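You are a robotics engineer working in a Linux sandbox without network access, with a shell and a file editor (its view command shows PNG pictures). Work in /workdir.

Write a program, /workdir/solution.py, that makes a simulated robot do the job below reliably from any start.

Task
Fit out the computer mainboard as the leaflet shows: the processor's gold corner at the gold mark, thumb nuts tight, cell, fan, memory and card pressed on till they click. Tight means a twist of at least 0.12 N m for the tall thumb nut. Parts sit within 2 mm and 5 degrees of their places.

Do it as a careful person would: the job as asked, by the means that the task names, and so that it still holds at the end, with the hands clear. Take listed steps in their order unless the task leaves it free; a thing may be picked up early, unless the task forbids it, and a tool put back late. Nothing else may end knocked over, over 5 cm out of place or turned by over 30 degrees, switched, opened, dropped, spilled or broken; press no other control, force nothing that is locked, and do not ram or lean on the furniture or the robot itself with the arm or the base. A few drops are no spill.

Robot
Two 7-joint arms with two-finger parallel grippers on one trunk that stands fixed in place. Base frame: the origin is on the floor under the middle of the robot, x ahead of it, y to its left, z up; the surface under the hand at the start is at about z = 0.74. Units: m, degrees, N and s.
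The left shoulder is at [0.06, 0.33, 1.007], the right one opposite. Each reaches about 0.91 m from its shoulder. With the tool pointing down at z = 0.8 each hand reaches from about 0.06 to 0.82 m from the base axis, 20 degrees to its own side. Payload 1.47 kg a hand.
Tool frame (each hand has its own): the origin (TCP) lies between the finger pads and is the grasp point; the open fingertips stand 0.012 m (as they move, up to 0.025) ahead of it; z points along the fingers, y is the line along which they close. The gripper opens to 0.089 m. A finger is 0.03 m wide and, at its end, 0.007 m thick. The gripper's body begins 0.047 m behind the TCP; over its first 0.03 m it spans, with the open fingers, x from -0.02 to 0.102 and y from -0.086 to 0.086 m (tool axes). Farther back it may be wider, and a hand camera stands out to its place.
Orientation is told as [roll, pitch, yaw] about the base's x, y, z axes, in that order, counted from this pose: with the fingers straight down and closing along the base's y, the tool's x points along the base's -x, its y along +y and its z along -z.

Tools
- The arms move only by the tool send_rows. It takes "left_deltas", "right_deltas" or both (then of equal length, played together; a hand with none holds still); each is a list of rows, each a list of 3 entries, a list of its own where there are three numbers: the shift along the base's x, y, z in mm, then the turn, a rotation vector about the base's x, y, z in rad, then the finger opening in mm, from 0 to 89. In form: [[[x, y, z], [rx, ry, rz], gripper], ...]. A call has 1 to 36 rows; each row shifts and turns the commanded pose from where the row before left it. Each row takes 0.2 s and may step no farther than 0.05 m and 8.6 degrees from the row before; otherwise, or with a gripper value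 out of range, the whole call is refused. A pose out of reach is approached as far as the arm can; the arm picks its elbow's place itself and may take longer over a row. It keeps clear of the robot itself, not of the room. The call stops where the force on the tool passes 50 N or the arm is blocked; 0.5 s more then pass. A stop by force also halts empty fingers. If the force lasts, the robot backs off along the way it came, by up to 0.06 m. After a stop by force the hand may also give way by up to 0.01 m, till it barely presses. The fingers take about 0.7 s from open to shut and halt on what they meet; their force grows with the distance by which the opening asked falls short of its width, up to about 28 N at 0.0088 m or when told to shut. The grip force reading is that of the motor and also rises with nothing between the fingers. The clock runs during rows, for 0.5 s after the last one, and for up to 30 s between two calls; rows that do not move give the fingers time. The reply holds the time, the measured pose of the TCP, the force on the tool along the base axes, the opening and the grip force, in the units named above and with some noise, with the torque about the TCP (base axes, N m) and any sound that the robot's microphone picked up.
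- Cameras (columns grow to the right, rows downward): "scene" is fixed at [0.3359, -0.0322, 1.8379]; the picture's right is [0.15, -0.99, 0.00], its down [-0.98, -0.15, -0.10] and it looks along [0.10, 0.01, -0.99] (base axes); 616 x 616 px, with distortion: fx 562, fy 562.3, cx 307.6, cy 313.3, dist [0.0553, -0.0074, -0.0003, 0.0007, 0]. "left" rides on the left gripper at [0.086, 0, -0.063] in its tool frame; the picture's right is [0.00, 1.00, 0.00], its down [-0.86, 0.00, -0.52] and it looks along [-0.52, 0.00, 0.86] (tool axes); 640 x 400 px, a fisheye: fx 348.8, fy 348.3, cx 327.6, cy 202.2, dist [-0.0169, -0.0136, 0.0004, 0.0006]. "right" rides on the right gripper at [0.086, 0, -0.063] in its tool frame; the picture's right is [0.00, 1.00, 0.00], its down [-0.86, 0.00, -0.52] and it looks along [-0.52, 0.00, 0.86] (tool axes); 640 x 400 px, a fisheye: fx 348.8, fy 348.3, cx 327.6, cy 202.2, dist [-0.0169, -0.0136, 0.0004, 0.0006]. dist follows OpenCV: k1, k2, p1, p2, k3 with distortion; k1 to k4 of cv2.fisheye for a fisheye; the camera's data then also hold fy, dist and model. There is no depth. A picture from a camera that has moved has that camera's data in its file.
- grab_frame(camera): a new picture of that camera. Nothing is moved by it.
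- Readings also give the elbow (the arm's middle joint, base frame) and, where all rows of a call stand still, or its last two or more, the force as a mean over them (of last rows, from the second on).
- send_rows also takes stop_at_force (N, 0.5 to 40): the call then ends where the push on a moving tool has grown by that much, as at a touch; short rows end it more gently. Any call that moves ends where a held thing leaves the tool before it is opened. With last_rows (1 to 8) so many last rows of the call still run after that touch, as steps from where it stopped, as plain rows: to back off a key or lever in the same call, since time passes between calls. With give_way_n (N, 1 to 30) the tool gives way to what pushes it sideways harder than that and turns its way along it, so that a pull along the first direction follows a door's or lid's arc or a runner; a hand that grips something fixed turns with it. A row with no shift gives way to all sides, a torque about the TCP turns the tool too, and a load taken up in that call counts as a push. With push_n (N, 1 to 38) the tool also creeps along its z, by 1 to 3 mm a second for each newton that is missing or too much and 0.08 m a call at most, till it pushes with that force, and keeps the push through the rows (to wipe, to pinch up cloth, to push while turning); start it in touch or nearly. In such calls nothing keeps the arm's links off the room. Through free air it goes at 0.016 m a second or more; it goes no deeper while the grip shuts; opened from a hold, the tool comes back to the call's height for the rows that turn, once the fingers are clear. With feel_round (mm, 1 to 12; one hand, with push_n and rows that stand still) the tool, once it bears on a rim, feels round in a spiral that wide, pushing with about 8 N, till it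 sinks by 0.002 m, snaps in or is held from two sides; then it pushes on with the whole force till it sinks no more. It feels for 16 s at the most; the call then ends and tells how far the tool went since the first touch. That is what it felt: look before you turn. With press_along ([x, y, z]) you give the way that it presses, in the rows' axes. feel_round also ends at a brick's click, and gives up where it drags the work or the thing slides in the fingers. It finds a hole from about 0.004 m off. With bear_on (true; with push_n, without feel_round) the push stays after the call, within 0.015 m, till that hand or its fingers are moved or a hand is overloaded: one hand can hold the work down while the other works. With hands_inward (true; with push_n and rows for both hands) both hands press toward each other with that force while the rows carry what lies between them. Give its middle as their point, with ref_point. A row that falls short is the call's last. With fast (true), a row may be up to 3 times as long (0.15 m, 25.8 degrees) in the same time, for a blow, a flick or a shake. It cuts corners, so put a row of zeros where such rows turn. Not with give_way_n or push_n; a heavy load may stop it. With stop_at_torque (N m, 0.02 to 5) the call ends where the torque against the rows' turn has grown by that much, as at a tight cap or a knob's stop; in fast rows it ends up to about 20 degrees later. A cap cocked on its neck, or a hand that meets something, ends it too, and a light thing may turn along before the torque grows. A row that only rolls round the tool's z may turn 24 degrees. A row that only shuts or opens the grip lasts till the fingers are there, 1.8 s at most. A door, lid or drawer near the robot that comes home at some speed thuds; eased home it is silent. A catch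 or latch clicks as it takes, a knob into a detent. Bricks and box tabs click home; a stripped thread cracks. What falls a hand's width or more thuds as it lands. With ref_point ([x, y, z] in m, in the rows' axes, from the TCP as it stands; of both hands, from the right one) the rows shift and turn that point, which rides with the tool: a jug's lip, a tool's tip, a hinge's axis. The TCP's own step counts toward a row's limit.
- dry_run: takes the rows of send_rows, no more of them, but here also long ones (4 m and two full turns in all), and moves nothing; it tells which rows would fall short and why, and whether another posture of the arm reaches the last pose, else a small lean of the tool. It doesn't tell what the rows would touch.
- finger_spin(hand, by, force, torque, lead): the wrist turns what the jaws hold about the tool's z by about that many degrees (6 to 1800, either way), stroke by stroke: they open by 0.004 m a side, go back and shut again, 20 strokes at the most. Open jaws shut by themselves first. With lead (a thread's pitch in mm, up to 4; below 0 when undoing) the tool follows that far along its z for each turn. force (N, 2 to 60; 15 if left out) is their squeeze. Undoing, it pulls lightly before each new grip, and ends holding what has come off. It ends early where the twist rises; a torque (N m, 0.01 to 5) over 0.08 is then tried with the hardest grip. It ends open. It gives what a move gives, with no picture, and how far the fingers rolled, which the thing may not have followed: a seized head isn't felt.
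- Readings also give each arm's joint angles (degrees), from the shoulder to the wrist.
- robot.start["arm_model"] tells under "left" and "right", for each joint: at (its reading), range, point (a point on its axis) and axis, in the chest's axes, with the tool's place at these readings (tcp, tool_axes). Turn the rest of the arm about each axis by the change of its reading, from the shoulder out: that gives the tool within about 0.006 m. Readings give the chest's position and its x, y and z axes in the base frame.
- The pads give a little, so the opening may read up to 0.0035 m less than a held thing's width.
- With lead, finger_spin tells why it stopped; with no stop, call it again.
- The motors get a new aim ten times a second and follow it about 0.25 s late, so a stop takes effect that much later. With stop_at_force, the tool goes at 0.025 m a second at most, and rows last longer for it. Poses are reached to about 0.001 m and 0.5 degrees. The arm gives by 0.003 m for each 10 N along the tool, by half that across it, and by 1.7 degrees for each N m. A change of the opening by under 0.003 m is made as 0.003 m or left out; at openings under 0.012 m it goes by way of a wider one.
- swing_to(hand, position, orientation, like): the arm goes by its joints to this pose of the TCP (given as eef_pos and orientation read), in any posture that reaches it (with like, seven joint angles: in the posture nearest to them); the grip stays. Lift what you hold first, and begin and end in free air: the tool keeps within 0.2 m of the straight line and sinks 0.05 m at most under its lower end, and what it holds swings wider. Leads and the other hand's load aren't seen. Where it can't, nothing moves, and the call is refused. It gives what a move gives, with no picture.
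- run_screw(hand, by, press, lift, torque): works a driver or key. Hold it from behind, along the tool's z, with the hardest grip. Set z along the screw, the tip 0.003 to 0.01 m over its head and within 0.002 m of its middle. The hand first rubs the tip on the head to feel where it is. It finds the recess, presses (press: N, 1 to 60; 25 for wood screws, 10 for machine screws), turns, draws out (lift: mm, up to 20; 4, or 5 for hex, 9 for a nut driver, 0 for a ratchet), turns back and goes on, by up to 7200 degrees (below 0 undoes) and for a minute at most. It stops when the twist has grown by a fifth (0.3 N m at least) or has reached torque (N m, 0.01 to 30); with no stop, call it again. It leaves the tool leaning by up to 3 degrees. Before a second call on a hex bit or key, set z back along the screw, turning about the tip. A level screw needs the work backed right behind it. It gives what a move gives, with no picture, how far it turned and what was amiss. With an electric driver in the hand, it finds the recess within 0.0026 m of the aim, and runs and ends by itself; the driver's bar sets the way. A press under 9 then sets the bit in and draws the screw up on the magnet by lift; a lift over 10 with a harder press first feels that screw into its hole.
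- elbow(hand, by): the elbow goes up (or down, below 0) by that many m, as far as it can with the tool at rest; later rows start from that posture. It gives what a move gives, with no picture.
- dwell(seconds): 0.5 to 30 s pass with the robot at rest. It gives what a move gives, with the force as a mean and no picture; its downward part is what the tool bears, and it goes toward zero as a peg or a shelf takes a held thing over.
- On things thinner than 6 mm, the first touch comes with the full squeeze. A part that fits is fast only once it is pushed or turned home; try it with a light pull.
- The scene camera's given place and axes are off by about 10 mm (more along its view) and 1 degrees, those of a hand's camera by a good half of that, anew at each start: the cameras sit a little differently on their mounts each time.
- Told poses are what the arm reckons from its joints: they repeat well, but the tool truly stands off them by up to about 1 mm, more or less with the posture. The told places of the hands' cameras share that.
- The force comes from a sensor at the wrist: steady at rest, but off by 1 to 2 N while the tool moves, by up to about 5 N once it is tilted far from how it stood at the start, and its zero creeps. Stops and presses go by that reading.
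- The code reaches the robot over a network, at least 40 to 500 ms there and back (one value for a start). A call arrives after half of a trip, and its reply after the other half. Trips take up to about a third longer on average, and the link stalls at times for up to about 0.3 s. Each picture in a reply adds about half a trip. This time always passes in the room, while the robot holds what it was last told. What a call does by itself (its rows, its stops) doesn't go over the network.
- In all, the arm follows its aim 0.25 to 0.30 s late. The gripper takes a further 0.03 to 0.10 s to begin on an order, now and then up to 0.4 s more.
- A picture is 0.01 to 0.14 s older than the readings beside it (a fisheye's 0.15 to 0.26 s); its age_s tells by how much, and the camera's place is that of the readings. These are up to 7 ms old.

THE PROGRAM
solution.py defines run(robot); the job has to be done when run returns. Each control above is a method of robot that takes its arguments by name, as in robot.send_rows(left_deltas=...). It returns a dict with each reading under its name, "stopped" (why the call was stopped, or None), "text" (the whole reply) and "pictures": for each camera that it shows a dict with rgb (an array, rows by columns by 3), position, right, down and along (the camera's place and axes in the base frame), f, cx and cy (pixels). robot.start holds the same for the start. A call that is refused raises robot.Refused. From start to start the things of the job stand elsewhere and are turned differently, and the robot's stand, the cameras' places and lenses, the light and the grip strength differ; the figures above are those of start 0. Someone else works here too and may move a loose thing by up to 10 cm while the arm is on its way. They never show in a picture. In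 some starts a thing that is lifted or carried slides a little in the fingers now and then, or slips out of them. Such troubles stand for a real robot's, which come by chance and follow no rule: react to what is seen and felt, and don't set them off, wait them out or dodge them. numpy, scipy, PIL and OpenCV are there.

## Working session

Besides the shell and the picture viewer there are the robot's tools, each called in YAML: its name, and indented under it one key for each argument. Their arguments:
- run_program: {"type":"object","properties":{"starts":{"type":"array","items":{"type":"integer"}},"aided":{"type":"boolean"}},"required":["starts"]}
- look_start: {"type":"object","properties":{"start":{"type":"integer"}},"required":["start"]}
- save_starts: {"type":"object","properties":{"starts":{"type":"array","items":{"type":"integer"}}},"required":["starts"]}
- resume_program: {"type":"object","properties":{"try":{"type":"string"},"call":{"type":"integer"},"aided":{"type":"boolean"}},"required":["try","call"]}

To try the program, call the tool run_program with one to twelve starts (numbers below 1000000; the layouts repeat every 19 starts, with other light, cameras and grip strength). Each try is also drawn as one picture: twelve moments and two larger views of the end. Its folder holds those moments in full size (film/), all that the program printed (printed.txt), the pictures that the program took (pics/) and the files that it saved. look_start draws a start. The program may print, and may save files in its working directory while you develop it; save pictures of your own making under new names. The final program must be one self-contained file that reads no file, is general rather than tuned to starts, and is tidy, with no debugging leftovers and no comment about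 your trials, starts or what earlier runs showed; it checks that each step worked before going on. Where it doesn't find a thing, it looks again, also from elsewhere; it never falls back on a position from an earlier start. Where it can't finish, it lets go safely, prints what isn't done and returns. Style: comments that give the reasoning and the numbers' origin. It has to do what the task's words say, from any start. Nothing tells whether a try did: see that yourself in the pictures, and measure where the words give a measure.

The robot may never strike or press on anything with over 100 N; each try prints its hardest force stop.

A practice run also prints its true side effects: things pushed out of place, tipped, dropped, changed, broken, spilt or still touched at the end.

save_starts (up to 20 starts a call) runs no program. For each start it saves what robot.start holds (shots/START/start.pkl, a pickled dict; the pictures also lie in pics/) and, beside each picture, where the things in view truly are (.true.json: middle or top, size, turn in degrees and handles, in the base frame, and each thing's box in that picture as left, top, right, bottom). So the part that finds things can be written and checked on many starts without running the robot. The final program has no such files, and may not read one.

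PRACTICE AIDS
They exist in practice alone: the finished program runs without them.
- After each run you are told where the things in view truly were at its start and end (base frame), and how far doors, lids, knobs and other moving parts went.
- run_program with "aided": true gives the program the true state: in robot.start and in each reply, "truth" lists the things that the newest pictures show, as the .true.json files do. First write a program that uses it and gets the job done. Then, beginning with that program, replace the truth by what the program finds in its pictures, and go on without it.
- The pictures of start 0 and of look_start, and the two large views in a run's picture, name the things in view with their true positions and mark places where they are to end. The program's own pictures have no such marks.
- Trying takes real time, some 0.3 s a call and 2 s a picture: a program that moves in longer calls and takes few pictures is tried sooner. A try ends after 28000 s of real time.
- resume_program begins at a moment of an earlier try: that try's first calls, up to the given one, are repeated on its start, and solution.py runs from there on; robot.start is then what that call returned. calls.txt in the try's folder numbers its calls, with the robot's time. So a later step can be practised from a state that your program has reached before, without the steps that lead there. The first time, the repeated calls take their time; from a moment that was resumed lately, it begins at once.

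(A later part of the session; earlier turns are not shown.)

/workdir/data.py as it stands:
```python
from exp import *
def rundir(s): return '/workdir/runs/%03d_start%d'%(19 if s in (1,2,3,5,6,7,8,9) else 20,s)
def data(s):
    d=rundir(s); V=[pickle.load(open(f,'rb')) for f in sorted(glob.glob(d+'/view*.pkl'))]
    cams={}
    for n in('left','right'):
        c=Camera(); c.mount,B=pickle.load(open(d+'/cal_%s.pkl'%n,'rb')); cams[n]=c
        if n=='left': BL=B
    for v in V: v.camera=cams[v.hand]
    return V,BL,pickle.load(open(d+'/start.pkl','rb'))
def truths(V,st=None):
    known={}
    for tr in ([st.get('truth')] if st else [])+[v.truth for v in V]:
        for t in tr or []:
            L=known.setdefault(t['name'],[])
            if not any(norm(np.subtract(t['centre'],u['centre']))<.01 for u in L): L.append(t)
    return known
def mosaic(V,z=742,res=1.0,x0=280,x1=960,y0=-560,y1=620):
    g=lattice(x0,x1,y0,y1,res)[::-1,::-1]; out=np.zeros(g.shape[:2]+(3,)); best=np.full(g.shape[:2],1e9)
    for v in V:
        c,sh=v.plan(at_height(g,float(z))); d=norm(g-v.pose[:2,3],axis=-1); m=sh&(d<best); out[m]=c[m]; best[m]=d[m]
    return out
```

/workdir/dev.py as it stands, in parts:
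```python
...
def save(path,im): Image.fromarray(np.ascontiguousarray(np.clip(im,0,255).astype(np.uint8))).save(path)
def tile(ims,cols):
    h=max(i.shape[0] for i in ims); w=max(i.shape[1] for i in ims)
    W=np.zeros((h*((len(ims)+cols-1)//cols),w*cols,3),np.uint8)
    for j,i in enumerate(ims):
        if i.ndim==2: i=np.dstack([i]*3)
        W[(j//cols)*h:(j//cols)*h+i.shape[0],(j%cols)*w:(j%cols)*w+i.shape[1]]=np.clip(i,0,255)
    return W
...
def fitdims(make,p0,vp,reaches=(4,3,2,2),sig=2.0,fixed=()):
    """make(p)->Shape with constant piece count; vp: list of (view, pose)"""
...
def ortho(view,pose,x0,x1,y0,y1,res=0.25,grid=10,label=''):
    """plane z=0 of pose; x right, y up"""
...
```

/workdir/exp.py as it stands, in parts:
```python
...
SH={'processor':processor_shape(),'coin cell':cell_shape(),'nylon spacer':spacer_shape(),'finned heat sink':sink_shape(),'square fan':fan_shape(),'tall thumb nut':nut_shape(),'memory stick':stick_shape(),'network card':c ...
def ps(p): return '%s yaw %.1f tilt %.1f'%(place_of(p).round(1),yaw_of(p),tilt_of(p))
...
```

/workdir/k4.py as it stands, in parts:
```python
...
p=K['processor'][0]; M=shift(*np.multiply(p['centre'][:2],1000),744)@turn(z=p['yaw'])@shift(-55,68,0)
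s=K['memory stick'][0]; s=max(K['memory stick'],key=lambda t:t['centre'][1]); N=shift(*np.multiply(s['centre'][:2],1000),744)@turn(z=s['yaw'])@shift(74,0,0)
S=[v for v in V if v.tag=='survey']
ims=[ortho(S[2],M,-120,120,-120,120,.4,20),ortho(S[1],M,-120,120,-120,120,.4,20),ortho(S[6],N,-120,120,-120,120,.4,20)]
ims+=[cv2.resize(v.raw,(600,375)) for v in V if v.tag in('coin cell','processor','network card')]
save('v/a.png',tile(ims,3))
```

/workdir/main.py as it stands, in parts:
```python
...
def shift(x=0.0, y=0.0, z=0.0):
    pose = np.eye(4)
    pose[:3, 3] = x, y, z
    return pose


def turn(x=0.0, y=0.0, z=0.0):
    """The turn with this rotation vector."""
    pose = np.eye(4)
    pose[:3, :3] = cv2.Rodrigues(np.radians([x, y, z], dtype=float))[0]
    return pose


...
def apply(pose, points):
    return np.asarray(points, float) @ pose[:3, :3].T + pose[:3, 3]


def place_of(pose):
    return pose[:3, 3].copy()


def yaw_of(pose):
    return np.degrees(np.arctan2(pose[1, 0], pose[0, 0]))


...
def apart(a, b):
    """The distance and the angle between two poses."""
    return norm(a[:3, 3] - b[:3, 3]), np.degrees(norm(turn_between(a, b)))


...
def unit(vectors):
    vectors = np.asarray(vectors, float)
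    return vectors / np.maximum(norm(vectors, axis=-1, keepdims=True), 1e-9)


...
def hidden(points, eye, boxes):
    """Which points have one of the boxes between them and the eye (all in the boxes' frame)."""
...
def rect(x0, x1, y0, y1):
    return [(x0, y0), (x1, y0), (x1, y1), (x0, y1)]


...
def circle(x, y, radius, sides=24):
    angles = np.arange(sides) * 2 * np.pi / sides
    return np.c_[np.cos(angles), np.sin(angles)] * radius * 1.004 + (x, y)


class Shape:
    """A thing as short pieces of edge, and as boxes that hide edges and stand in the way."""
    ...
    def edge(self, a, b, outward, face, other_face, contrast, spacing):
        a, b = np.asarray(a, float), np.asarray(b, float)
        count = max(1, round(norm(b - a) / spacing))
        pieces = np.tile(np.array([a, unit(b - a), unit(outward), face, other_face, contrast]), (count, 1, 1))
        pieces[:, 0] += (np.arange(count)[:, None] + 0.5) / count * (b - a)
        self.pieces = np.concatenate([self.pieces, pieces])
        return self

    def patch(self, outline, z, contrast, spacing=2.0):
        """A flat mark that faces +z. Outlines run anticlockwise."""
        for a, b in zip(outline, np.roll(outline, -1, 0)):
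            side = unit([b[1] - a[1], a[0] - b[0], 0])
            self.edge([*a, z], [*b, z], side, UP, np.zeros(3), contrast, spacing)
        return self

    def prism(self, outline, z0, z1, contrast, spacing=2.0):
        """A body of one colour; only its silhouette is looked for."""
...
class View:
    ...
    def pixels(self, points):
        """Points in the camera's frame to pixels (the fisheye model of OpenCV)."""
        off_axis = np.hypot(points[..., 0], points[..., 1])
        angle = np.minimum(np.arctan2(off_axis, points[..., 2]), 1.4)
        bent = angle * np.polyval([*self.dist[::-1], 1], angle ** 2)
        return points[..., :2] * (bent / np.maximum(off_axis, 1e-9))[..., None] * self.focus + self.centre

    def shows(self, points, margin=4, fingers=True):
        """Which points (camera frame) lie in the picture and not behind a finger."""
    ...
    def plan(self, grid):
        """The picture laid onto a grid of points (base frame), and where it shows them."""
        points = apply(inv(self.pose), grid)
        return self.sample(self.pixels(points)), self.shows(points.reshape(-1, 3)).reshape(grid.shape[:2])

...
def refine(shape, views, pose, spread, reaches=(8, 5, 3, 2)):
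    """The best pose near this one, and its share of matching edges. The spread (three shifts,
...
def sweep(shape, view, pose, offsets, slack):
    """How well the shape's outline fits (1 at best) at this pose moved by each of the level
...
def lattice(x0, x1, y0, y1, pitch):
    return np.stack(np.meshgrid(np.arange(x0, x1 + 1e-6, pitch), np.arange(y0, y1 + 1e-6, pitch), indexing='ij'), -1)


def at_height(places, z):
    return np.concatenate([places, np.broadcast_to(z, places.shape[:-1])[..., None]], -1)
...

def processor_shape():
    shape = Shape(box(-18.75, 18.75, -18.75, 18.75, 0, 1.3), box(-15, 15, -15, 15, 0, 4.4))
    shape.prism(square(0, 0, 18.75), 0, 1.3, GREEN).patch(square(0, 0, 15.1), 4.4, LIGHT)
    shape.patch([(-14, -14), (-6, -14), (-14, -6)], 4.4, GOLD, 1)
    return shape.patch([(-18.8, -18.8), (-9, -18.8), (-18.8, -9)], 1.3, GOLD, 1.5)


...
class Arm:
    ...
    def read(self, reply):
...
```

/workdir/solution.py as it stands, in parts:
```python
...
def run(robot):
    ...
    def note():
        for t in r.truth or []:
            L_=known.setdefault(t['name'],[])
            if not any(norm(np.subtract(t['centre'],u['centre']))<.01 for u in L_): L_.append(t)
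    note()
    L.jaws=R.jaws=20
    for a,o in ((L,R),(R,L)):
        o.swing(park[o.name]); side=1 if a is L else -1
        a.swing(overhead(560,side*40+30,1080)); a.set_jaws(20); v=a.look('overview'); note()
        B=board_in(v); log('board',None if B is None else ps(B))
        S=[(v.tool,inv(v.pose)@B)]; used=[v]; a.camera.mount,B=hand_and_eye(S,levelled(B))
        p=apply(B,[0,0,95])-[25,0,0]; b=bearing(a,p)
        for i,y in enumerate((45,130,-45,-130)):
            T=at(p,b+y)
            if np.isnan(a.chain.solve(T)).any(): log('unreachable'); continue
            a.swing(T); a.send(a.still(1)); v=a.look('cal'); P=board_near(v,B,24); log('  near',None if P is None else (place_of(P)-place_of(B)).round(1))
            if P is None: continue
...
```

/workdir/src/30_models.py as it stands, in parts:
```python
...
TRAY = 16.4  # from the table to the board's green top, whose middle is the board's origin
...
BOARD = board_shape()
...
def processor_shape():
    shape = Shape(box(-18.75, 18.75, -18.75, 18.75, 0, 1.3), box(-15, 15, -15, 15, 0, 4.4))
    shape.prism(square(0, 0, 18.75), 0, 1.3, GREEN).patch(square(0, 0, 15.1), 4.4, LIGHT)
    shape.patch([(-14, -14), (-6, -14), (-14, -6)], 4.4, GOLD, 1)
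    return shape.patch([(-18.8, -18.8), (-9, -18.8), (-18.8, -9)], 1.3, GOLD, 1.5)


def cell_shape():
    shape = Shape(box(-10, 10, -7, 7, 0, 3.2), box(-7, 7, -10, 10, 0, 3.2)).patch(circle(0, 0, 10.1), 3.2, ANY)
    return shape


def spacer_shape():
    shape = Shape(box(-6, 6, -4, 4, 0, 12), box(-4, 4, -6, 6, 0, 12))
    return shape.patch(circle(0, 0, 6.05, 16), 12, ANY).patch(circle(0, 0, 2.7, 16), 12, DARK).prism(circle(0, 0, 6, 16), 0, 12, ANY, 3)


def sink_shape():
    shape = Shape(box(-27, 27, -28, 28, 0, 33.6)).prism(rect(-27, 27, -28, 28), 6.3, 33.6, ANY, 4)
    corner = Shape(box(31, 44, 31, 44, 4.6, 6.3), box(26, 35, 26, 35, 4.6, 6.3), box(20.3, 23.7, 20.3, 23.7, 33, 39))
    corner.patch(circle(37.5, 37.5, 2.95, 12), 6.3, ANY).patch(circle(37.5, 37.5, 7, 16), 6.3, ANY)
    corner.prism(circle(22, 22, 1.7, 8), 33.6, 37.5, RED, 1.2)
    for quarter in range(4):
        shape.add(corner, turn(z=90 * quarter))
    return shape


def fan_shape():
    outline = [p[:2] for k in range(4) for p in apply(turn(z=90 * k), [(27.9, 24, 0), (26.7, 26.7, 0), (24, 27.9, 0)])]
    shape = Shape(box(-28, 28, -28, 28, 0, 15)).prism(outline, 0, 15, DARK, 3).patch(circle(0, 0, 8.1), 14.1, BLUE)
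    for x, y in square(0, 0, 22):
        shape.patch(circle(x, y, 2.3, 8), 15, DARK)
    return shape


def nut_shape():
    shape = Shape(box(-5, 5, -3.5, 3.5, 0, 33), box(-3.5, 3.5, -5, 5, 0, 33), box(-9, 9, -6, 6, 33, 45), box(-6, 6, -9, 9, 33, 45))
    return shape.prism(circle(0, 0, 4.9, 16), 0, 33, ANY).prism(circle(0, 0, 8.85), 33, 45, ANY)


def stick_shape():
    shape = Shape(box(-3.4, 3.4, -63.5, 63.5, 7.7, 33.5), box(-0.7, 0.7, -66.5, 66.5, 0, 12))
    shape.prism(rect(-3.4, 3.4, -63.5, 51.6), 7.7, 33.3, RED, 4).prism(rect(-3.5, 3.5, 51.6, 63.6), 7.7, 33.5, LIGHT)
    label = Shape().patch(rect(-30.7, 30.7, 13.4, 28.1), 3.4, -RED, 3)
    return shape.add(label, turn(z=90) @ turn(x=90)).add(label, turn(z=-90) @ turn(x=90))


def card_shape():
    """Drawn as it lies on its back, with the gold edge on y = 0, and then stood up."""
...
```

View /workdir/v/a.png

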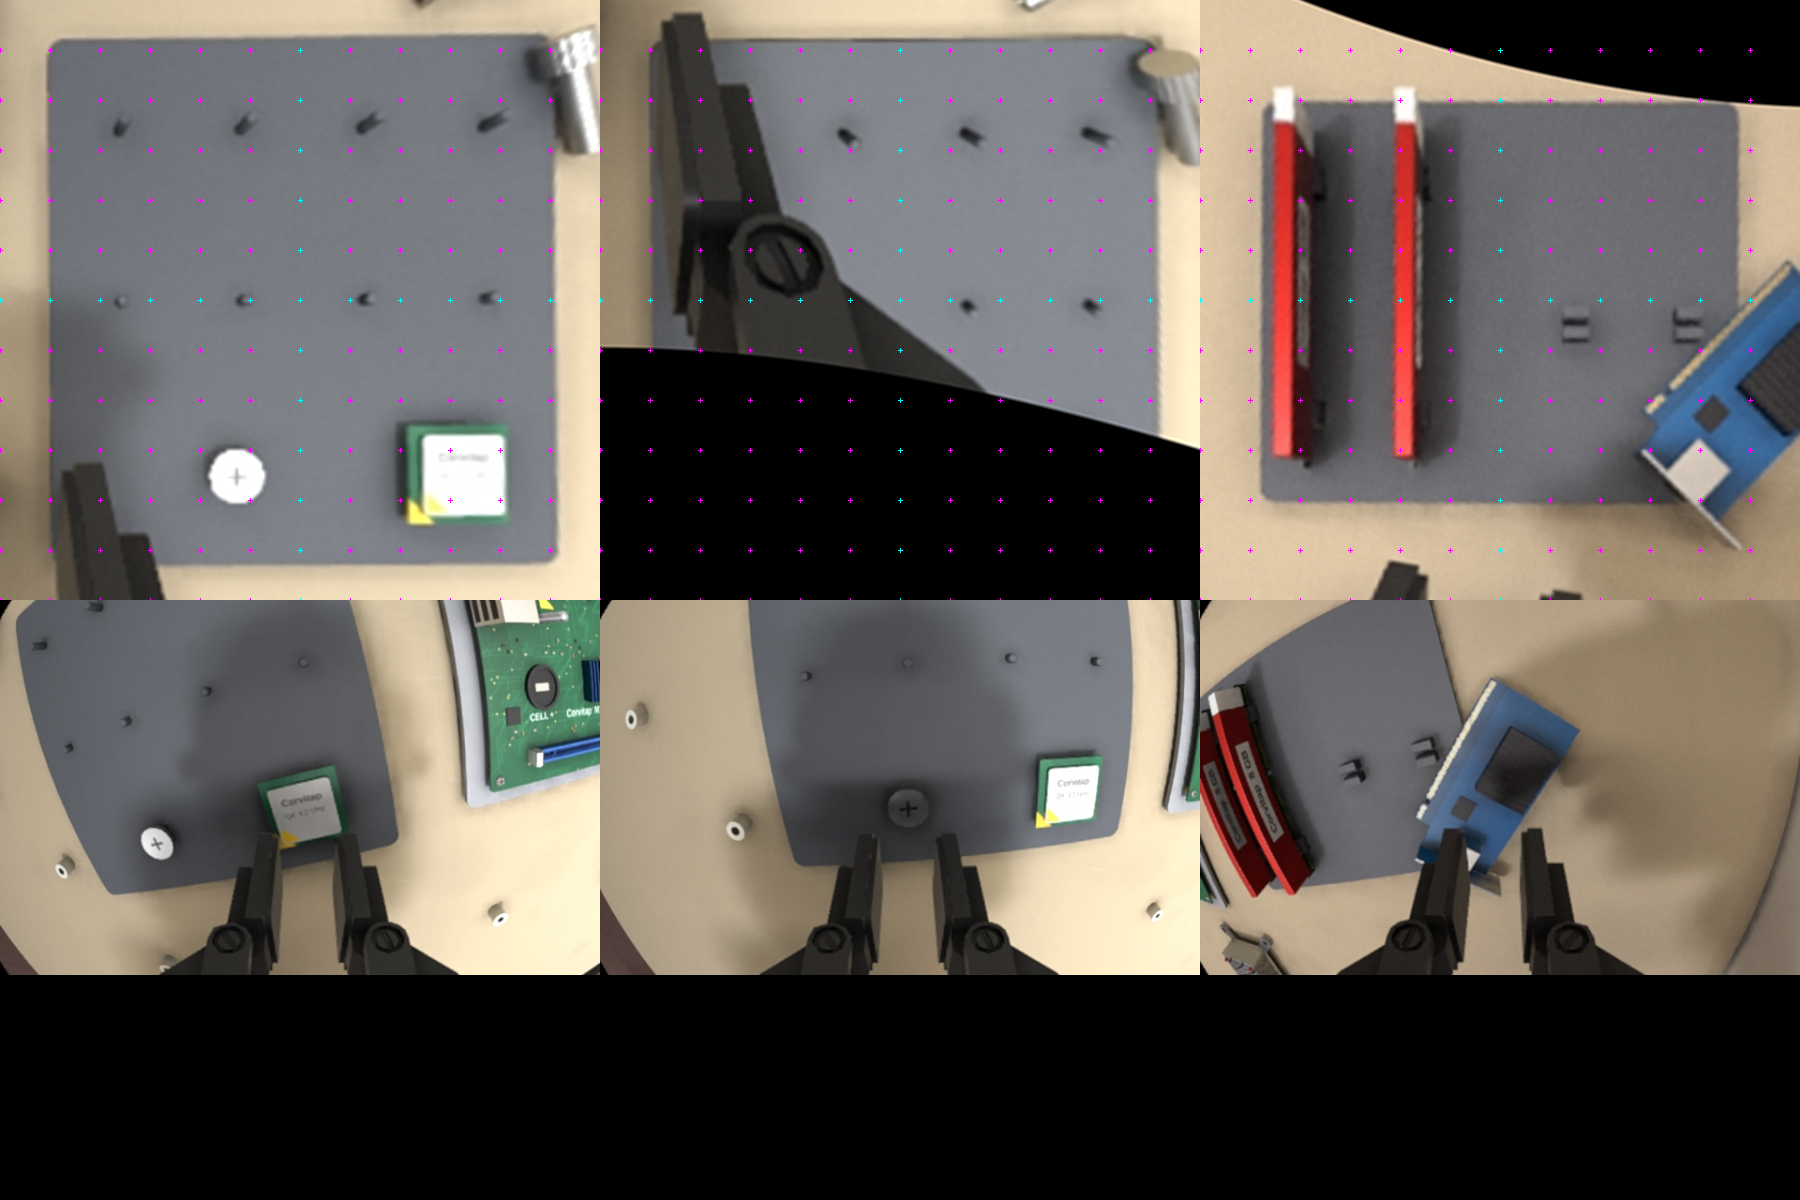

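```bash
cd /workdir; cat > k5.py <<'E'
from data import *
def mat(p): 
    s=Shape(); o=rect(-p[0],p[0],-p[1],p[1])
    for a,b in zip(o,np.roll(o,-1,0)):
        side=unit([b[1]-a[1],a[0]-b[0],0]); sp=norm(np.subtract(a,b))/24
        s.edge([*a,4],[*b,4],side+UP,UP,side,-GOLD,sp); s.edge([*a,0],[*b,0],side-UP,-UP,side,-GOLD,sp)
    return s
def leaf(p):
    s=Shape(); w=p[0]; 
    flat=Shape(); flat.edge([0,w,0],[0,-w,0],[-1,0,0],UP,np.zeros(3),-GOLD,2*w/30).edge([0,w,0],[120,w,0],[0,1,0],UP,np.zeros(3),-GOLD,8).edge([0,-w,0],[120,-w,0],[0,-1,0],UP,np.zeros(3),-GOLD,8)
    return s.add(flat,shift(z=p[2])@turn(y=-p[1]))
A=[];C=[];D=[]
for s in (0,1,2,3,4,5,8,9,11,12,16):
    V,B,st=data(s); K=truths(V,st); S=[v for v in V if v.tag in('survey','overview')]
    p=K['processor'][0]; P=shift(*np.multiply(p['centre'][:2],1000),740)@turn(z=p['yaw'])
    M,sh=refine(mat([101,105]),[v for v in S if v.hand=='left'],P@shift(-55,68,0),[5,5,0,0,0,2])
    A+=[(v,M) for v in S if v.hand=='left']
    c=np.multiply(K['coin cell'][0]['centre'],1000)
    t=max(K['memory stick'],key=lambda t:t['centre'][1]); T=shift(*np.multiply(t['centre'][:2],1000),740)@turn(z=t['yaw'])
    N,sn=refine(mat([95,80]),[v for v in S if v.hand=='right'],T@shift(74,0,0),[5,5,0,0,0,2]); C+=[(v,N) for v in S if v.hand=='right']
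    best=max((refine(leaf([210,60,0]),S,shift(x,y,740),[10,10,0,0,0,2],(14,8,5,3,2))[::-1] for x in B[0,3]+np.arange(150,220,12) for y in B[1,3]+np.array([-15,0,15])),key=lambda a:a[0]); D+=[(v,best[1]) for v in S]
    print(s,'cpu',(inv(M)@P)[:2,3],apply(inv(M),c)[:2],'%.2f'%sh,'sticks',[apply(inv(N),np.multiply(t['centre'],1000))[:2] for t in K['memory stick']],'%.2f'%sn,'leaf',ps(best[1]),'%.2f'%best[0],(place_of(best[1])-place_of(B)).round())
print(fitdims(mat,[101,105],A),fitdims(mat,[95,80],C),fitdims(leaf,[210,60,0],D))
E
python k5.py
```

```text
0 cpu [ 54.66 -67.7 ] [-30.34 -67.73] 0.82 sticks [array([-74.47,   0.15]), array([-32.17,   0.3 ])] 0.59 leaf [823.5  46.1 740. ] yaw 0.1 tilt 0.0 0.05 [194.  25. -17.]
1 cpu [ 54.05 -68.29] [-30.95 -68.09] 0.74 sticks [array([-73.98,   0.06]), array([-31.99,  -0.57])] 0.77 leaf [800.8 -21.6 740. ] yaw -0.6 tilt 0.0 0.09 [183.  13. -17.]
2 cpu [ 57.57 -68.11] [-27.42 -68.74] 0.48 sticks [array([-73.2 ,  -1.27]), array([-31.19,  -0.9 ])] 0.72 leaf [845.6  62.8 740. ] yaw 1.2 tilt 0.0 0.15 [163.  38. -16.]
3 cpu [ 53.81 -67.15] [-31.19 -66.78] 0.57 sticks [array([-73.89,  -0.17]), array([-32.3 ,   0.04])] 0.57 leaf [796.7  10.2 740. ] yaw 0.1 tilt 0.0 0.11 [160.  -0. -18.]
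4 cpu [ 53.87 -67.49] [-31.13 -67.86] 0.61 sticks [array([-73.76,   0.83]), array([-31.48,  -0.17])] 0.53 leaf [789.4  -8.2 740. ] yaw 0.0 tilt 0.0 0.04 [171. -24. -18.]
5 cpu [ 56.81 -67.57] [-28.19 -67.44] 0.70 sticks [array([-72.89,  -0.17]), array([-30.88,  -0.4 ])] 0.64 leaf [795.4 111.6 740. ] yaw 0.1 tilt 0.0 0.13 [212.  16. -17.]
8 cpu [ 55.83 -68.1 ] [-28.89 -68.16] 0.71 sticks [array([-73.94,   0.94]), array([-31.76,  -0.15])] 0.38 leaf [786.2  86.4 740. ] yaw 1.3 tilt 0.0 0.16 [141.  16. -17.]
9 cpu [ 54.57 -66.99] [-29.81 -66.38] 0.57 sticks [array([-68.37,   0.06]), array([-27.18,   0.2 ])] 0.46 leaf [825.5 117.3 740. ] yaw 0.3 tilt 0.0 0.05 [170.  14. -17.]
11 cpu [ 53.92 -67.81] [-31.08 -67.64] 0.70 sticks [array([-74.36,   0.34]), array([-31.98,   0.17])] 0.79 leaf [830.9  34.5 740. ] yaw 1.2 tilt 0.0 0.09 [213.  19. -17.]
12 cpu [ 54.02 -67.24] [-31.27 -67.49] 0.74 sticks [array([-75.28,   0.26]), array([-33.23,  -0.09])] 0.77 leaf [796.9  12.6 740. ] yaw -1.2 tilt 0.0 0.03 [215.   7. -17.]
16 cpu [ 54.55 -66.34] [-30.3  -65.61] 0.50 sticks [array([-73.17,   2.86]), array([-31.07,   2.09])] 0.54 leaf [800.   15.6 740. ] yaw 0.6 tilt 0.0 0.08 [195.   9. -17.]
(array([100.39, 104.77]), np.float64(0.48840690187733077), 3664) (array([94.93, 79.74]), np.float64(0.3908554055393849), 2075) (array([210.07,  60.2 ,  -0.23]), np.float64(0.19260607211767256), 112)
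```

```bash
cd /workdir; cat > k6.py <<'E'
from data import *
ims=[]
for s in (1,4,9):
    V,B,st=data(s); ims+=[V[0].raw,V[5].raw,V[15 if s!=9 else 11].raw]
save('v/a.png',tile(ims,3))
E
python k6.py
```

```text
(no output)
```

View /workdir/v/a.png

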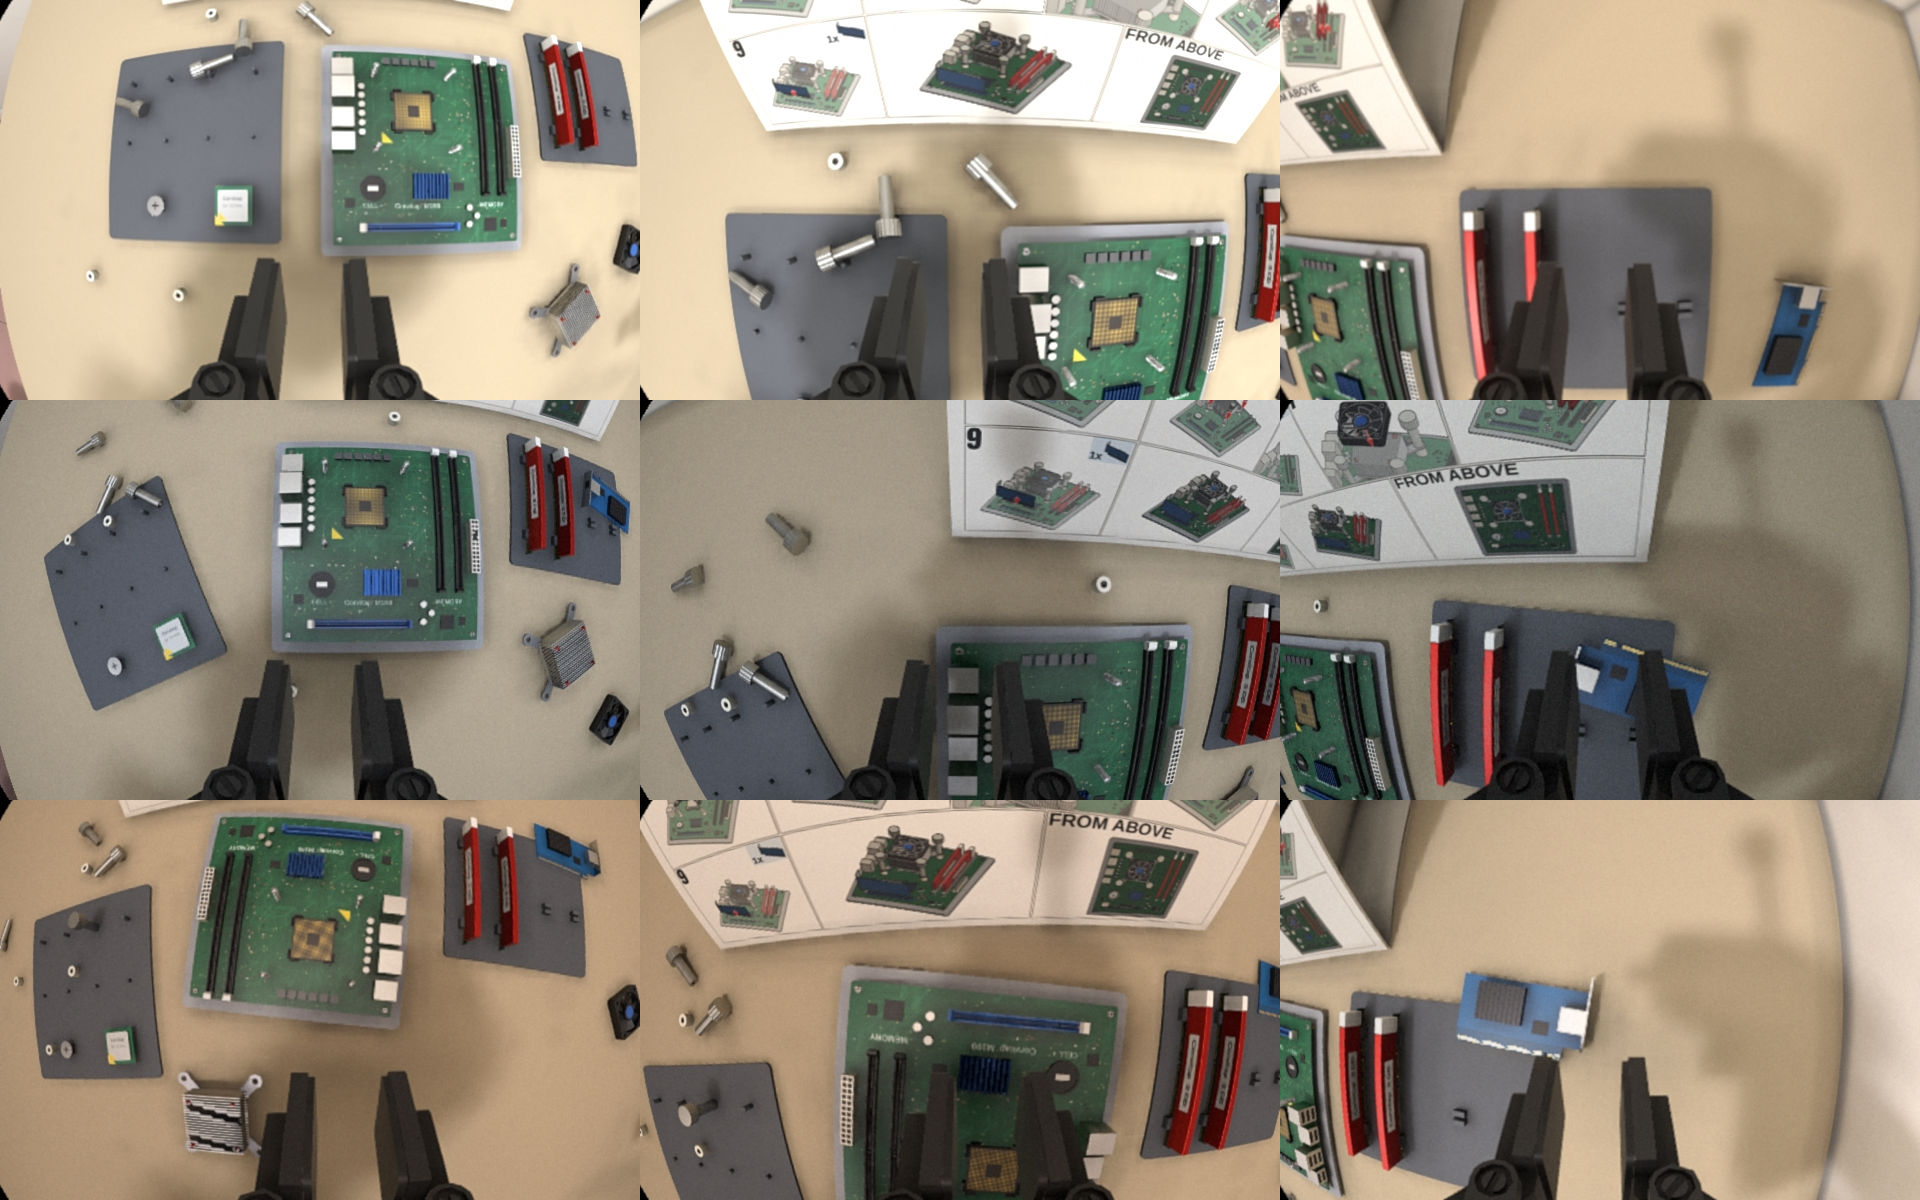

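```bash
cd /workdir; cat > k7.py <<'E'
from data import *
ims=[]
for s in (3,6,9):
    V,B,st=data(s); K=truths(V,st); t=K['finned heat sink'][0]
    v=[v for v in V if v.tag=='finned heat sink'][0]
    P,sh=refine(SH['finned heat sink'],[v],shift(*np.multiply(t['centre'][:2],1000),740)@turn(z=t['yaw']),[4,4,1,.3,.3,3]); print(sh,ps(P),t['centre'])
    ims.append(ortho(v,P@shift(z=33.6),-35,35,-35,35,.125,10))
    a=ortho(v,P@shift(z=33.6),-30,30,-15,15,.25,0).mean((0,2)); print(np.round(np.arange(-30,30,.25)[1:-1][(a[1:-1]>a[:-2])&(a[1:-1]>=a[2:])&(a[1:-1]>a.mean())],1))
for s,tag in ((9,'tall thumb nut'),(11,'tall thumb nut'),(8,'nylon spacer')):
    V,B,st=data(s); K=truths(V,st)
    W=[v for v in V if v.tag==tag]; i=int(np.argmax([t['centre'][2] for t in K[tag]][:len(W)]))
    ims.append(W[i].raw[:,40:600])
save('v/a.png',tile(ims,3))
E
python k7.py
```

```text
0.7561133534343905 [451.6 -88.5 741. ] yaw -0.5 tilt 0.0 [0.452, -0.088, 0.759]
[-28.  -25.  -22.2 -19.5 -16.8 -14.  -11.2  -8.5  -5.8  -3.   -0.2   2.5   5.2   8.   10.8  13.5  16.2  19.2  22.   24.8  27.5]
0.7664198820581737 [ 447.5 -114.4  740.1] yaw 36.7 tilt 0.0 [0.447, -0.115, 0.759]
[-28.2  -8.2  -5.5  -2.8   0.    2.8   5.5   8.2  11.   13.8  16.5  19.2  22.   24.8  27.5]
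0.23185788443629798 [452.1 184.2 740. ] yaw 0.6 tilt 0.0 [0.452, 0.184, 0.759]
[-27.8 -25.  -22.  -19.2 -16.5 -13.5 -10.8  -7.8  -5.   -2.2   0.8   3.5   6.5   9.2  12.2  15.   17.8  20.8  23.5  26.   28.2]
```

View /workdir/v/a.png

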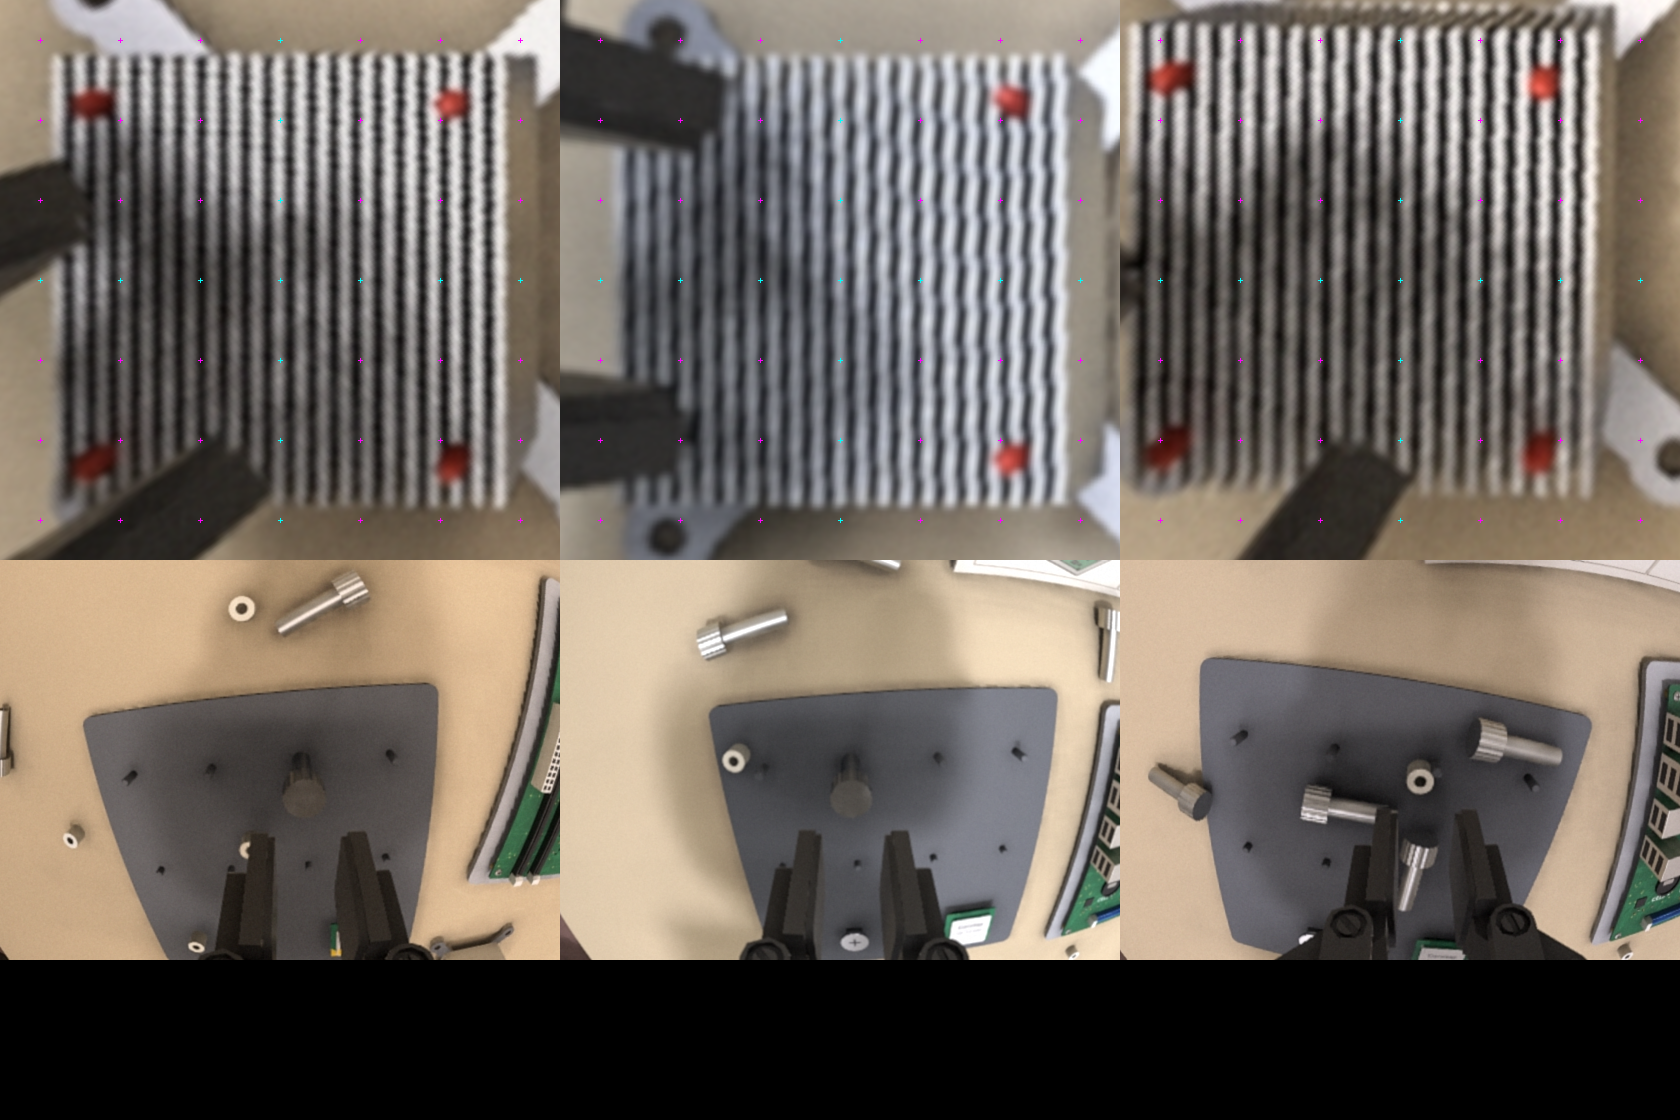

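```bash
cd /workdir; python - <<'E'
s=open('src/30_models.py').read()
s=s.replace("""    shape = Shape(box(-27, 27, -28, 28, 0, 33.6)).prism(rect(-27, 27, -28, 28), 6.3, 33.6, ANY, 4)
""","""    shape = Shape(box(-28, 28, -28, 28, 0, 33.6)).prism(rect(-27.6, 27.6, -28, 28), 6.3, 33.6, ANY, 4)
    for x in (-13.75, 0, 13.75):  # three of the 21 fins, to tell which way they run
        shape.patch(rect(x - 0.7, x + 0.7, -14, 14), 33.6, LIGHT, 4)
""")
s+='''
MAT = unit(DARK - GOLD)  # darker and greyer than the table


def peg_mat_shape():
    shape = Shape(box(-100, 100, -105, 105, 0, 4), box(43, 67, -80, -56, 4, 11), box(-36, -24, -74, -62, 4, 11))
    shape.prism(rect(-100, 100, -105, 105), 0, 4, MAT, 8)
    for x, (y, top) in itertools.product((-72, -24, 24, 72), ((0, 12), (68, 17))):
        shape.add(Shape(box(-2, 2, -2, 2, 4, top)).prism(circle(0, 0, 2, 8), 4, top, DARK, 1.5), shift(x, y))
    return shape


def clip_mat_shape():
    shape = Shape(box(-95, 95, -80, 80, 0, 4)).prism(rect(-95, 95, -80, 80), 0, 4, MAT, 8)
    for x in (30, 74):
        shape.add(Shape(box(-5, 5, -5, 5, 4, 12)).patch(rect(-5, 5, -1.2, 1.2), 10, DARK, 1.5), shift(x, -10))
    shape.boxes += [box(x - 5, x + 5, y - 5, y + 5, 4, 11) for x in (-74, -32) for y in (-45, 45)]
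    return shape


# The leaflet is an A3 sheet that leans back by 30 degrees. Its origin is the middle of its
# foot, its x runs up the sheet, and the box takes in the stand behind it.
LEAFLET_LEAN = turn(y=-60)


def leaflet_shape():
    shape = Shape(box(0, 300, -211, 211, -130, 0))
    for a, b, outward in [((0, 210), (0, -210), (-1, 0)), ((0, 210), (150, 210), (0, 1)), ((0, -210), (150, -210), (0, -1))]:
        shape.edge([*a, 0], [*b, 0], [*outward, 0], UP, np.zeros(3), unit(LIGHT - GOLD), 10)
    return shape
'''
open('src/30_models.py','w').write(s)
E
cat > src/50_search.py <<'E'
# ---------------------------------------------------------------------------
# Finding things
# ---------------------------------------------------------------------------


class Rest:
    """A way for a thing to lie. The pose counts from the support under the thing's middle and
    repeats after the period. A thing that can be propped up may tilt by about the wobble."""

    def __init__(self, pose=np.eye(4), period=360, wobble=0.3):
        self.pose, self.period, self.wobble = pose, period, wobble


class Kind:
    """What one sort of thing looks like. It is sought where the table shows its hue (weights
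    and least value) or, without one, any edges; the slack (mm) sets how finely."""

    def __init__(self, name, shape, rests, slack, hue=None):
        self.name, self.shape, self.rests, self.slack, self.hue = name, shape, rests, slack, hue
        corners = np.concatenate(shape.boxes)
        self.middle = (corners.min(0) + corners.max(0)) / 2
        self.radius = max(norm(apply(rests[0].pose, shape.pieces[:, 0])[:, :2], axis=1))


class Thing:
    def __init__(self, kind, pose, rest=None):
        self.kind, self.pose, self.rest = kind, pose, rest or kind.rests[0]

    @property
    def middle(self):
        return apply(self.pose, self.kind.middle)

    def hides(self, points, eye):
        to_own = inv(self.pose)
        return hidden(apply(to_own, points), apply(to_own, eye), self.kind.shape.boxes)


NUT_LYING = shift(z=7.5) @ turn(y=83.6) @ shift(z=-22.5)  # on its tip and the rim of its knob
CARD_LYING = shift(0, 31, 1.5) @ turn(x=90)

MAINBOARD = Kind('mainboard', BOARD, [Rest(shift(z=TRAY))], 5, (GREEN, 0.1))
LEAFLET = Kind('leaflet', leaflet_shape(), [Rest(LEAFLET_LEAN)], 9, (-GOLD, -0.1))
PEG_MAT = Kind('peg mat', peg_mat_shape(), [Rest()], 8, (-GOLD, -0.08))
CLIP_MAT = Kind('clip mat', clip_mat_shape(), [Rest()], 8, (-GOLD, -0.08))
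PROCESSOR = Kind('processor', processor_shape(), [Rest()], 2.5, (GREEN, 0.12))
CELL = Kind('cell', cell_shape(), [Rest(period=0)], 1.5)
SPACER = Kind('spacer', spacer_shape(), [Rest(period=0)], 1.3)
SINK = Kind('heat sink', sink_shape(), [Rest(period=180)], 2.5)
NUT = Kind('thumb nut', nut_shape(), [Rest(NUT_LYING, wobble=6), Rest(period=0, wobble=2)], 2.3)
FAN = Kind('fan', fan_shape(), [Rest(period=90)], 3, (BLUE, 0.25))
STICK = Kind('memory stick', stick_shape(), [Rest(wobble=3)], 3, (RED, 0.5))
CARD = Kind('card', card_shape(), [Rest(CARD_LYING, wobble=5)], 3.5, (BLUE, 0.25))


def promising(kind, view, centre, radius, z):
    """The places round the centre where this picture may show the middle of such a thing."""
    pitch = 1.5 * kind.slack
    grid = lattice(-radius, radius, -radius, radius, pitch) + centre
    colours, shown = view.plan(at_height(grid, z))
    level = colours.mean(-1) + 20
    if kind.hue is None:
        cue = norm(cv2.morphologyEx(colours, cv2.MORPH_GRADIENT, np.ones((2, 2))), axis=-1) > 0.15 * level
    else:
        cue = colours @ kind.hue[0] > kind.hue[1] * level
    window = int(min(2.4 * kind.radius, 70) / pitch) | 1
    dense = cv2.blur((cue & shown).astype(np.float32), (window, window)) > 0.04
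    return grid[dense & shown & (norm(grid - centre, axis=-1) <= radius)]


def guesses(kind, view, places, floor):
    """Rough poses of such a thing at some of these places, each with its score."""
    tiles = np.floor(places / max(45, 12 * kind.slack))
    for tile in np.unique(tiles, axis=0):
        here = places[(tiles == tile).all(1)]
        middle = here.mean(0)
        support = shift(*middle, floor(middle))
        for rest in kind.rests:
            for yaw in np.arange(0, max(rest.period, 1), np.degrees(1.7 * kind.slack / kind.radius)):
                pose = support @ turn(z=yaw) @ rest.pose
                scores = sweep(kind.shape, view, pose, here - middle, kind.slack)
                yield scores.max(), Thing(kind, shift(*(here[scores.argmax()] - middle)) @ pose, rest)


def fitted_to(views, guess, floor):
    """The thing whose edges fit these pictures best, near the guess, and its share of edges."""
    kind, rest = guess.kind, guess.rest
    eyes = sorted((v for v in views if v.shows(apply(inv(v.pose), [guess.middle]), fingers=False)[0]),
                  key=lambda view: norm(place_of(view.pose) - guess.middle))[:3]
    if not eyes:
        return 0.0, guess
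    # The guess slides along the line of sight onto the support that is really under it.
    pose = guess.pose @ inv(rest.pose)
    sight = guess.middle - place_of(eyes[0].pose)
    pose = shift(*sight * (floor(pose[:2, 3]) - pose[2, 3]) / min(sight[2], -1)) @ pose
    lift = 0.6 + 0.4 * rest.wobble
    pose, agreement = refine(kind.shape, eyes, pose @ rest.pose, [8, 8, lift, rest.wobble, rest.wobble, 10],
                             (int(4 + 2 * kind.slack), 5, 3, 2))
    return agreement, Thing(kind, pose, rest)


def search(kind, views, floor, known, count=1, centre=None, radius=240):
    """Up to so many things of this kind, the best first, each with its share of edges. They are
    sought round the centre, or else under each camera, and not behind the known things."""
    rough = []
    for view in views:
        eye = place_of(view.pose)
        around = eye[:2] if centre is None else centre[:2]
        places = promising(kind, view, around, radius, floor(around) + 5)
        for thing in known:
            places = places[~thing.hides(at_height(places, floor(around) + 5), eye)]
        rough += guesses(kind, view, places, floor)
    tried = []
    for _, guess in sorted(rough, key=lambda scored: -scored[0]):
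        if len(tried) < 5 + 4 * count and not any(alike(guess, other) for other in tried):
            tried.append(guess)
    found = []
    for agreement, thing in sorted((fitted_to(views, guess, floor) for guess in tried), key=lambda scored: -scored[0]):
        if not any(norm(thing.middle - other.middle) < min(0.8 * kind.radius, 20) for _, other in found):
            found.append((agreement, thing))
    return found[:count]


def alike(a, b):
    angle = apart(a.pose, b.pose)[1]
    return a.rest is b.rest and norm(a.middle - b.middle) < 4 * a.kind.slack and angle < 30
E
cat > k8.py <<'E'
from data import *
NAMES={'processor':PROCESSOR,'coin cell':CELL,'nylon spacer':SPACER,'finned heat sink':SINK,'tall thumb nut':NUT,'square fan':FAN,'memory stick':STICK,'network card':CARD}
def balance(V,B):
    for n in('left','right'):
        W=[v for v in V if v.hand==n and v.tag in('cal','overview')]; rim=apply(B,at_height(np.array([p for t in np.arange(-90,91,6.) for p in((t,102),(t,-102),(102,t),(-102,t))]),-9.0))
        c=np.median(np.vstack([v.colours(rim) for v in W]),0); W[0].camera.balance=np.float32(c.mean()/c*[.98,.99,1.03])
def go(s):
    V,B,st=data(s); balance(V,B); S=[v for v in V if v.tag=='survey' and (s!=9 or 1)]; K=truths(V[:18])
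    things=[Thing(MAINBOARD,B)]; mats=[]
    def floor(p):
        z=740.4
        for m in mats:
            q=apply(inv(m.pose),[p[0],p[1],0])
            for b in m.kind.shape.boxes:
                if (b[1]-b[0])[:2].min()>11 and (q[:2]>b[0,:2]-2).all() and (q[:2]<b[1,:2]+2).all(): z=max(z,m.pose[2,3]+b[1,2])
        return z
    out=[]; T=time.time()
    for kind,n in ((LEAFLET,1),(PEG_MAT,1),(CLIP_MAT,1),(STICK,2),(CARD,1),(FAN,1),(SINK,1),(PROCESSOR,1),(NUT,4),(CELL,1),(SPACER,4)):
        t0=time.time(); F=search(kind,S,floor,things,n+1); name=[k for k in NAMES if NAMES[k] is kind]
        txt=''
        for i,(a,t) in enumerate(F):
            if name:
                e=min(norm(np.multiply(u['centre'],1000)[:2]-t.middle[:2]) for u in K[name[0]]); txt+=' %s%.2f/%.0f'%('| ' if i==n else '',a,e)
            else: txt+=' %s%.2f'%('| ' if i==n else '',a)+(' %s %.0f'%(t.pose[:2,3].round(),yaw_of(t.pose)) if i<n else '')
        out.append('%s%s (%.0fs)'%(kind.name[:5],txt,time.time()-t0))
        (mats if 'mat' in kind.name else things).extend(t for a,t in F[:n])
    print(s,'; '.join(out),flush=True)
    return V,S,things,mats
if __name__=='__main__':
    for s in map(int,sys.argv[1:]): go(s)
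E
export OMP_NUM_THREADS=1 OPENBLAS_NUM_THREADS=1; python k8.py 0 1
```

```text
0 leafl 0.63 [559. 361.] 90 | 0.34 (23s); peg m 0.77 [628. 260.] -90 | 0.19 (26s); clip  0.76 [ 687. -262.] -83 | 0.50 (21s); memor 0.61/0 0.57/1 | 0.42/33 (6s); card 0.74/1 | 0.19/21 (7s); fan 1.00/2 | 0.27/555 (1s); heat  0.67/1 | 0.19/143 (51s); proce 0.75/1 | 0.09/503 (11s); thumb 0.59/1 0.56/441 0.55/504 0.55/517 | 0.54/279 (39s); cell 1.00/0 | 0.47/279 (2s); space 0.90/0 0.87/0 0.77/0 0.39/424 | 0.39/234 (3s)
1 leafl 0.37 [523. 188.] -180 | 0.29 (19s); peg m 0.71 [628. 210.] -90 | 0.20 (25s); clip  0.88 [ 691. -268.] -89 | 0.34 (18s); memor 0.66/3 0.66/1 | 0.48/33 (5s); card 0.64/1 | 0.22/20 (9s); fan 0.95/1 | 0.28/541 (2s); heat  0.84/0 | 0.23/252 (59s); proce 0.76/0 | 0.14/597 (12s); thumb 0.59/1 0.55/212 0.55/1 0.49/473 | 0.49/279 (47s); cell 1.00/0 | 0.51/186 (2s); space 0.94/0 0.45/131 0.43/182 0.38/125 | 0.38/384 (3s)
```

```bash
cd /workdir; cat > k9.py <<'E'
from k8 import *
import cProfile,pstats
V,B,st=data(0); balance(V,B); S=[v for v in V if v.tag=='survey']
cProfile.run("search(NUT,S[:3],lambda p:740.4,[Thing(MAINBOARD,B)],4)",'/tmp/p'); pstats.Stats('/tmp/p').sort_stats('cumtime').print_stats(22)
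ims=[]
for k in (NUT,SPACER,SINK,PROCESSOR,PEG_MAT,LEAFLET):
    v=S[2]; P=promising(k,v,v.pose[:2,3],240,745.); im=v.raw.copy(); px=v.pixels(apply(inv(v.pose),at_height(P,745.))).astype(int); im[px[:,1],px[:,0]]=(255,0,255); ims.append(im)
save('v/a.png',tile(ims,3))
E
export OMP_NUM_THREADS=1 OPENBLAS_NUM_THREADS=1; python k9.py | cut -c1-140 | grep -v '^$'
```

```text
Fri Dec 25 03:01:14 2026    /tmp/p
         2438360 function calls (2438339 primitive calls) in 21.913 seconds
   Ordered by: cumulative time
   List reduced from 232 to 22 due to restriction <22>
   ncalls  tottime  percall  cumtime  percall filename:lineno(function)
        1    0.000    0.000   21.913   21.913 {built-in method builtins.exec}
        1    0.002    0.002   21.913   21.913 <string>:1(<module>)
        1    0.005    0.005   21.911   21.911 /workdir/main.py:794(search)
     6043    0.108    0.000   21.082    0.003 /workdir/main.py:763(guesses)
     6040    0.320    0.000   20.790    0.003 /workdir/main.py:328(sweep)
    12510    0.026    0.000   15.614    0.001 /workdir/main.py:212(sample)
    12510   15.068    0.001   15.089    0.001 /workdir/main.py:189(rgb)
     6210    0.110    0.000    2.309    0.000 /workdir/main.py:227(outline)
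     6174    0.386    0.000    2.087    0.000 /workdir/main.py:256(contrast_of)
   150531    2.085    0.000    2.085    0.000 {method 'reduce' of 'numpy.ufunc' objects}
     6210    0.272    0.000    0.846    0.000 /workdir/main.py:154(seen_from)
    37828    0.442    0.000    0.839    0.000 /workdir/main.py:194(pixels)
     29/8    0.002    0.000    0.735    0.092 {built-in method builtins.sorted}
       22    0.000    0.000    0.732    0.033 /workdir/main.py:810(<genexpr>)
       21    0.001    0.000    0.732    0.035 /workdir/main.py:777(fitted_to)
       20    0.000    0.000    0.726    0.036 /workdir/main.py:318(refine)
       20    0.012    0.001    0.724    0.036 /workdir/main.py:265(adjust)
    12426    0.261    0.000    0.698    0.000 /workdir/main.py:73(hidden)
     6276    0.091    0.000    0.666    0.000 /workdir/main.py:201(shows)
    12343    0.008    0.000    0.635    0.000 {method 'mean' of 'numpy.ndarray' objects}
```

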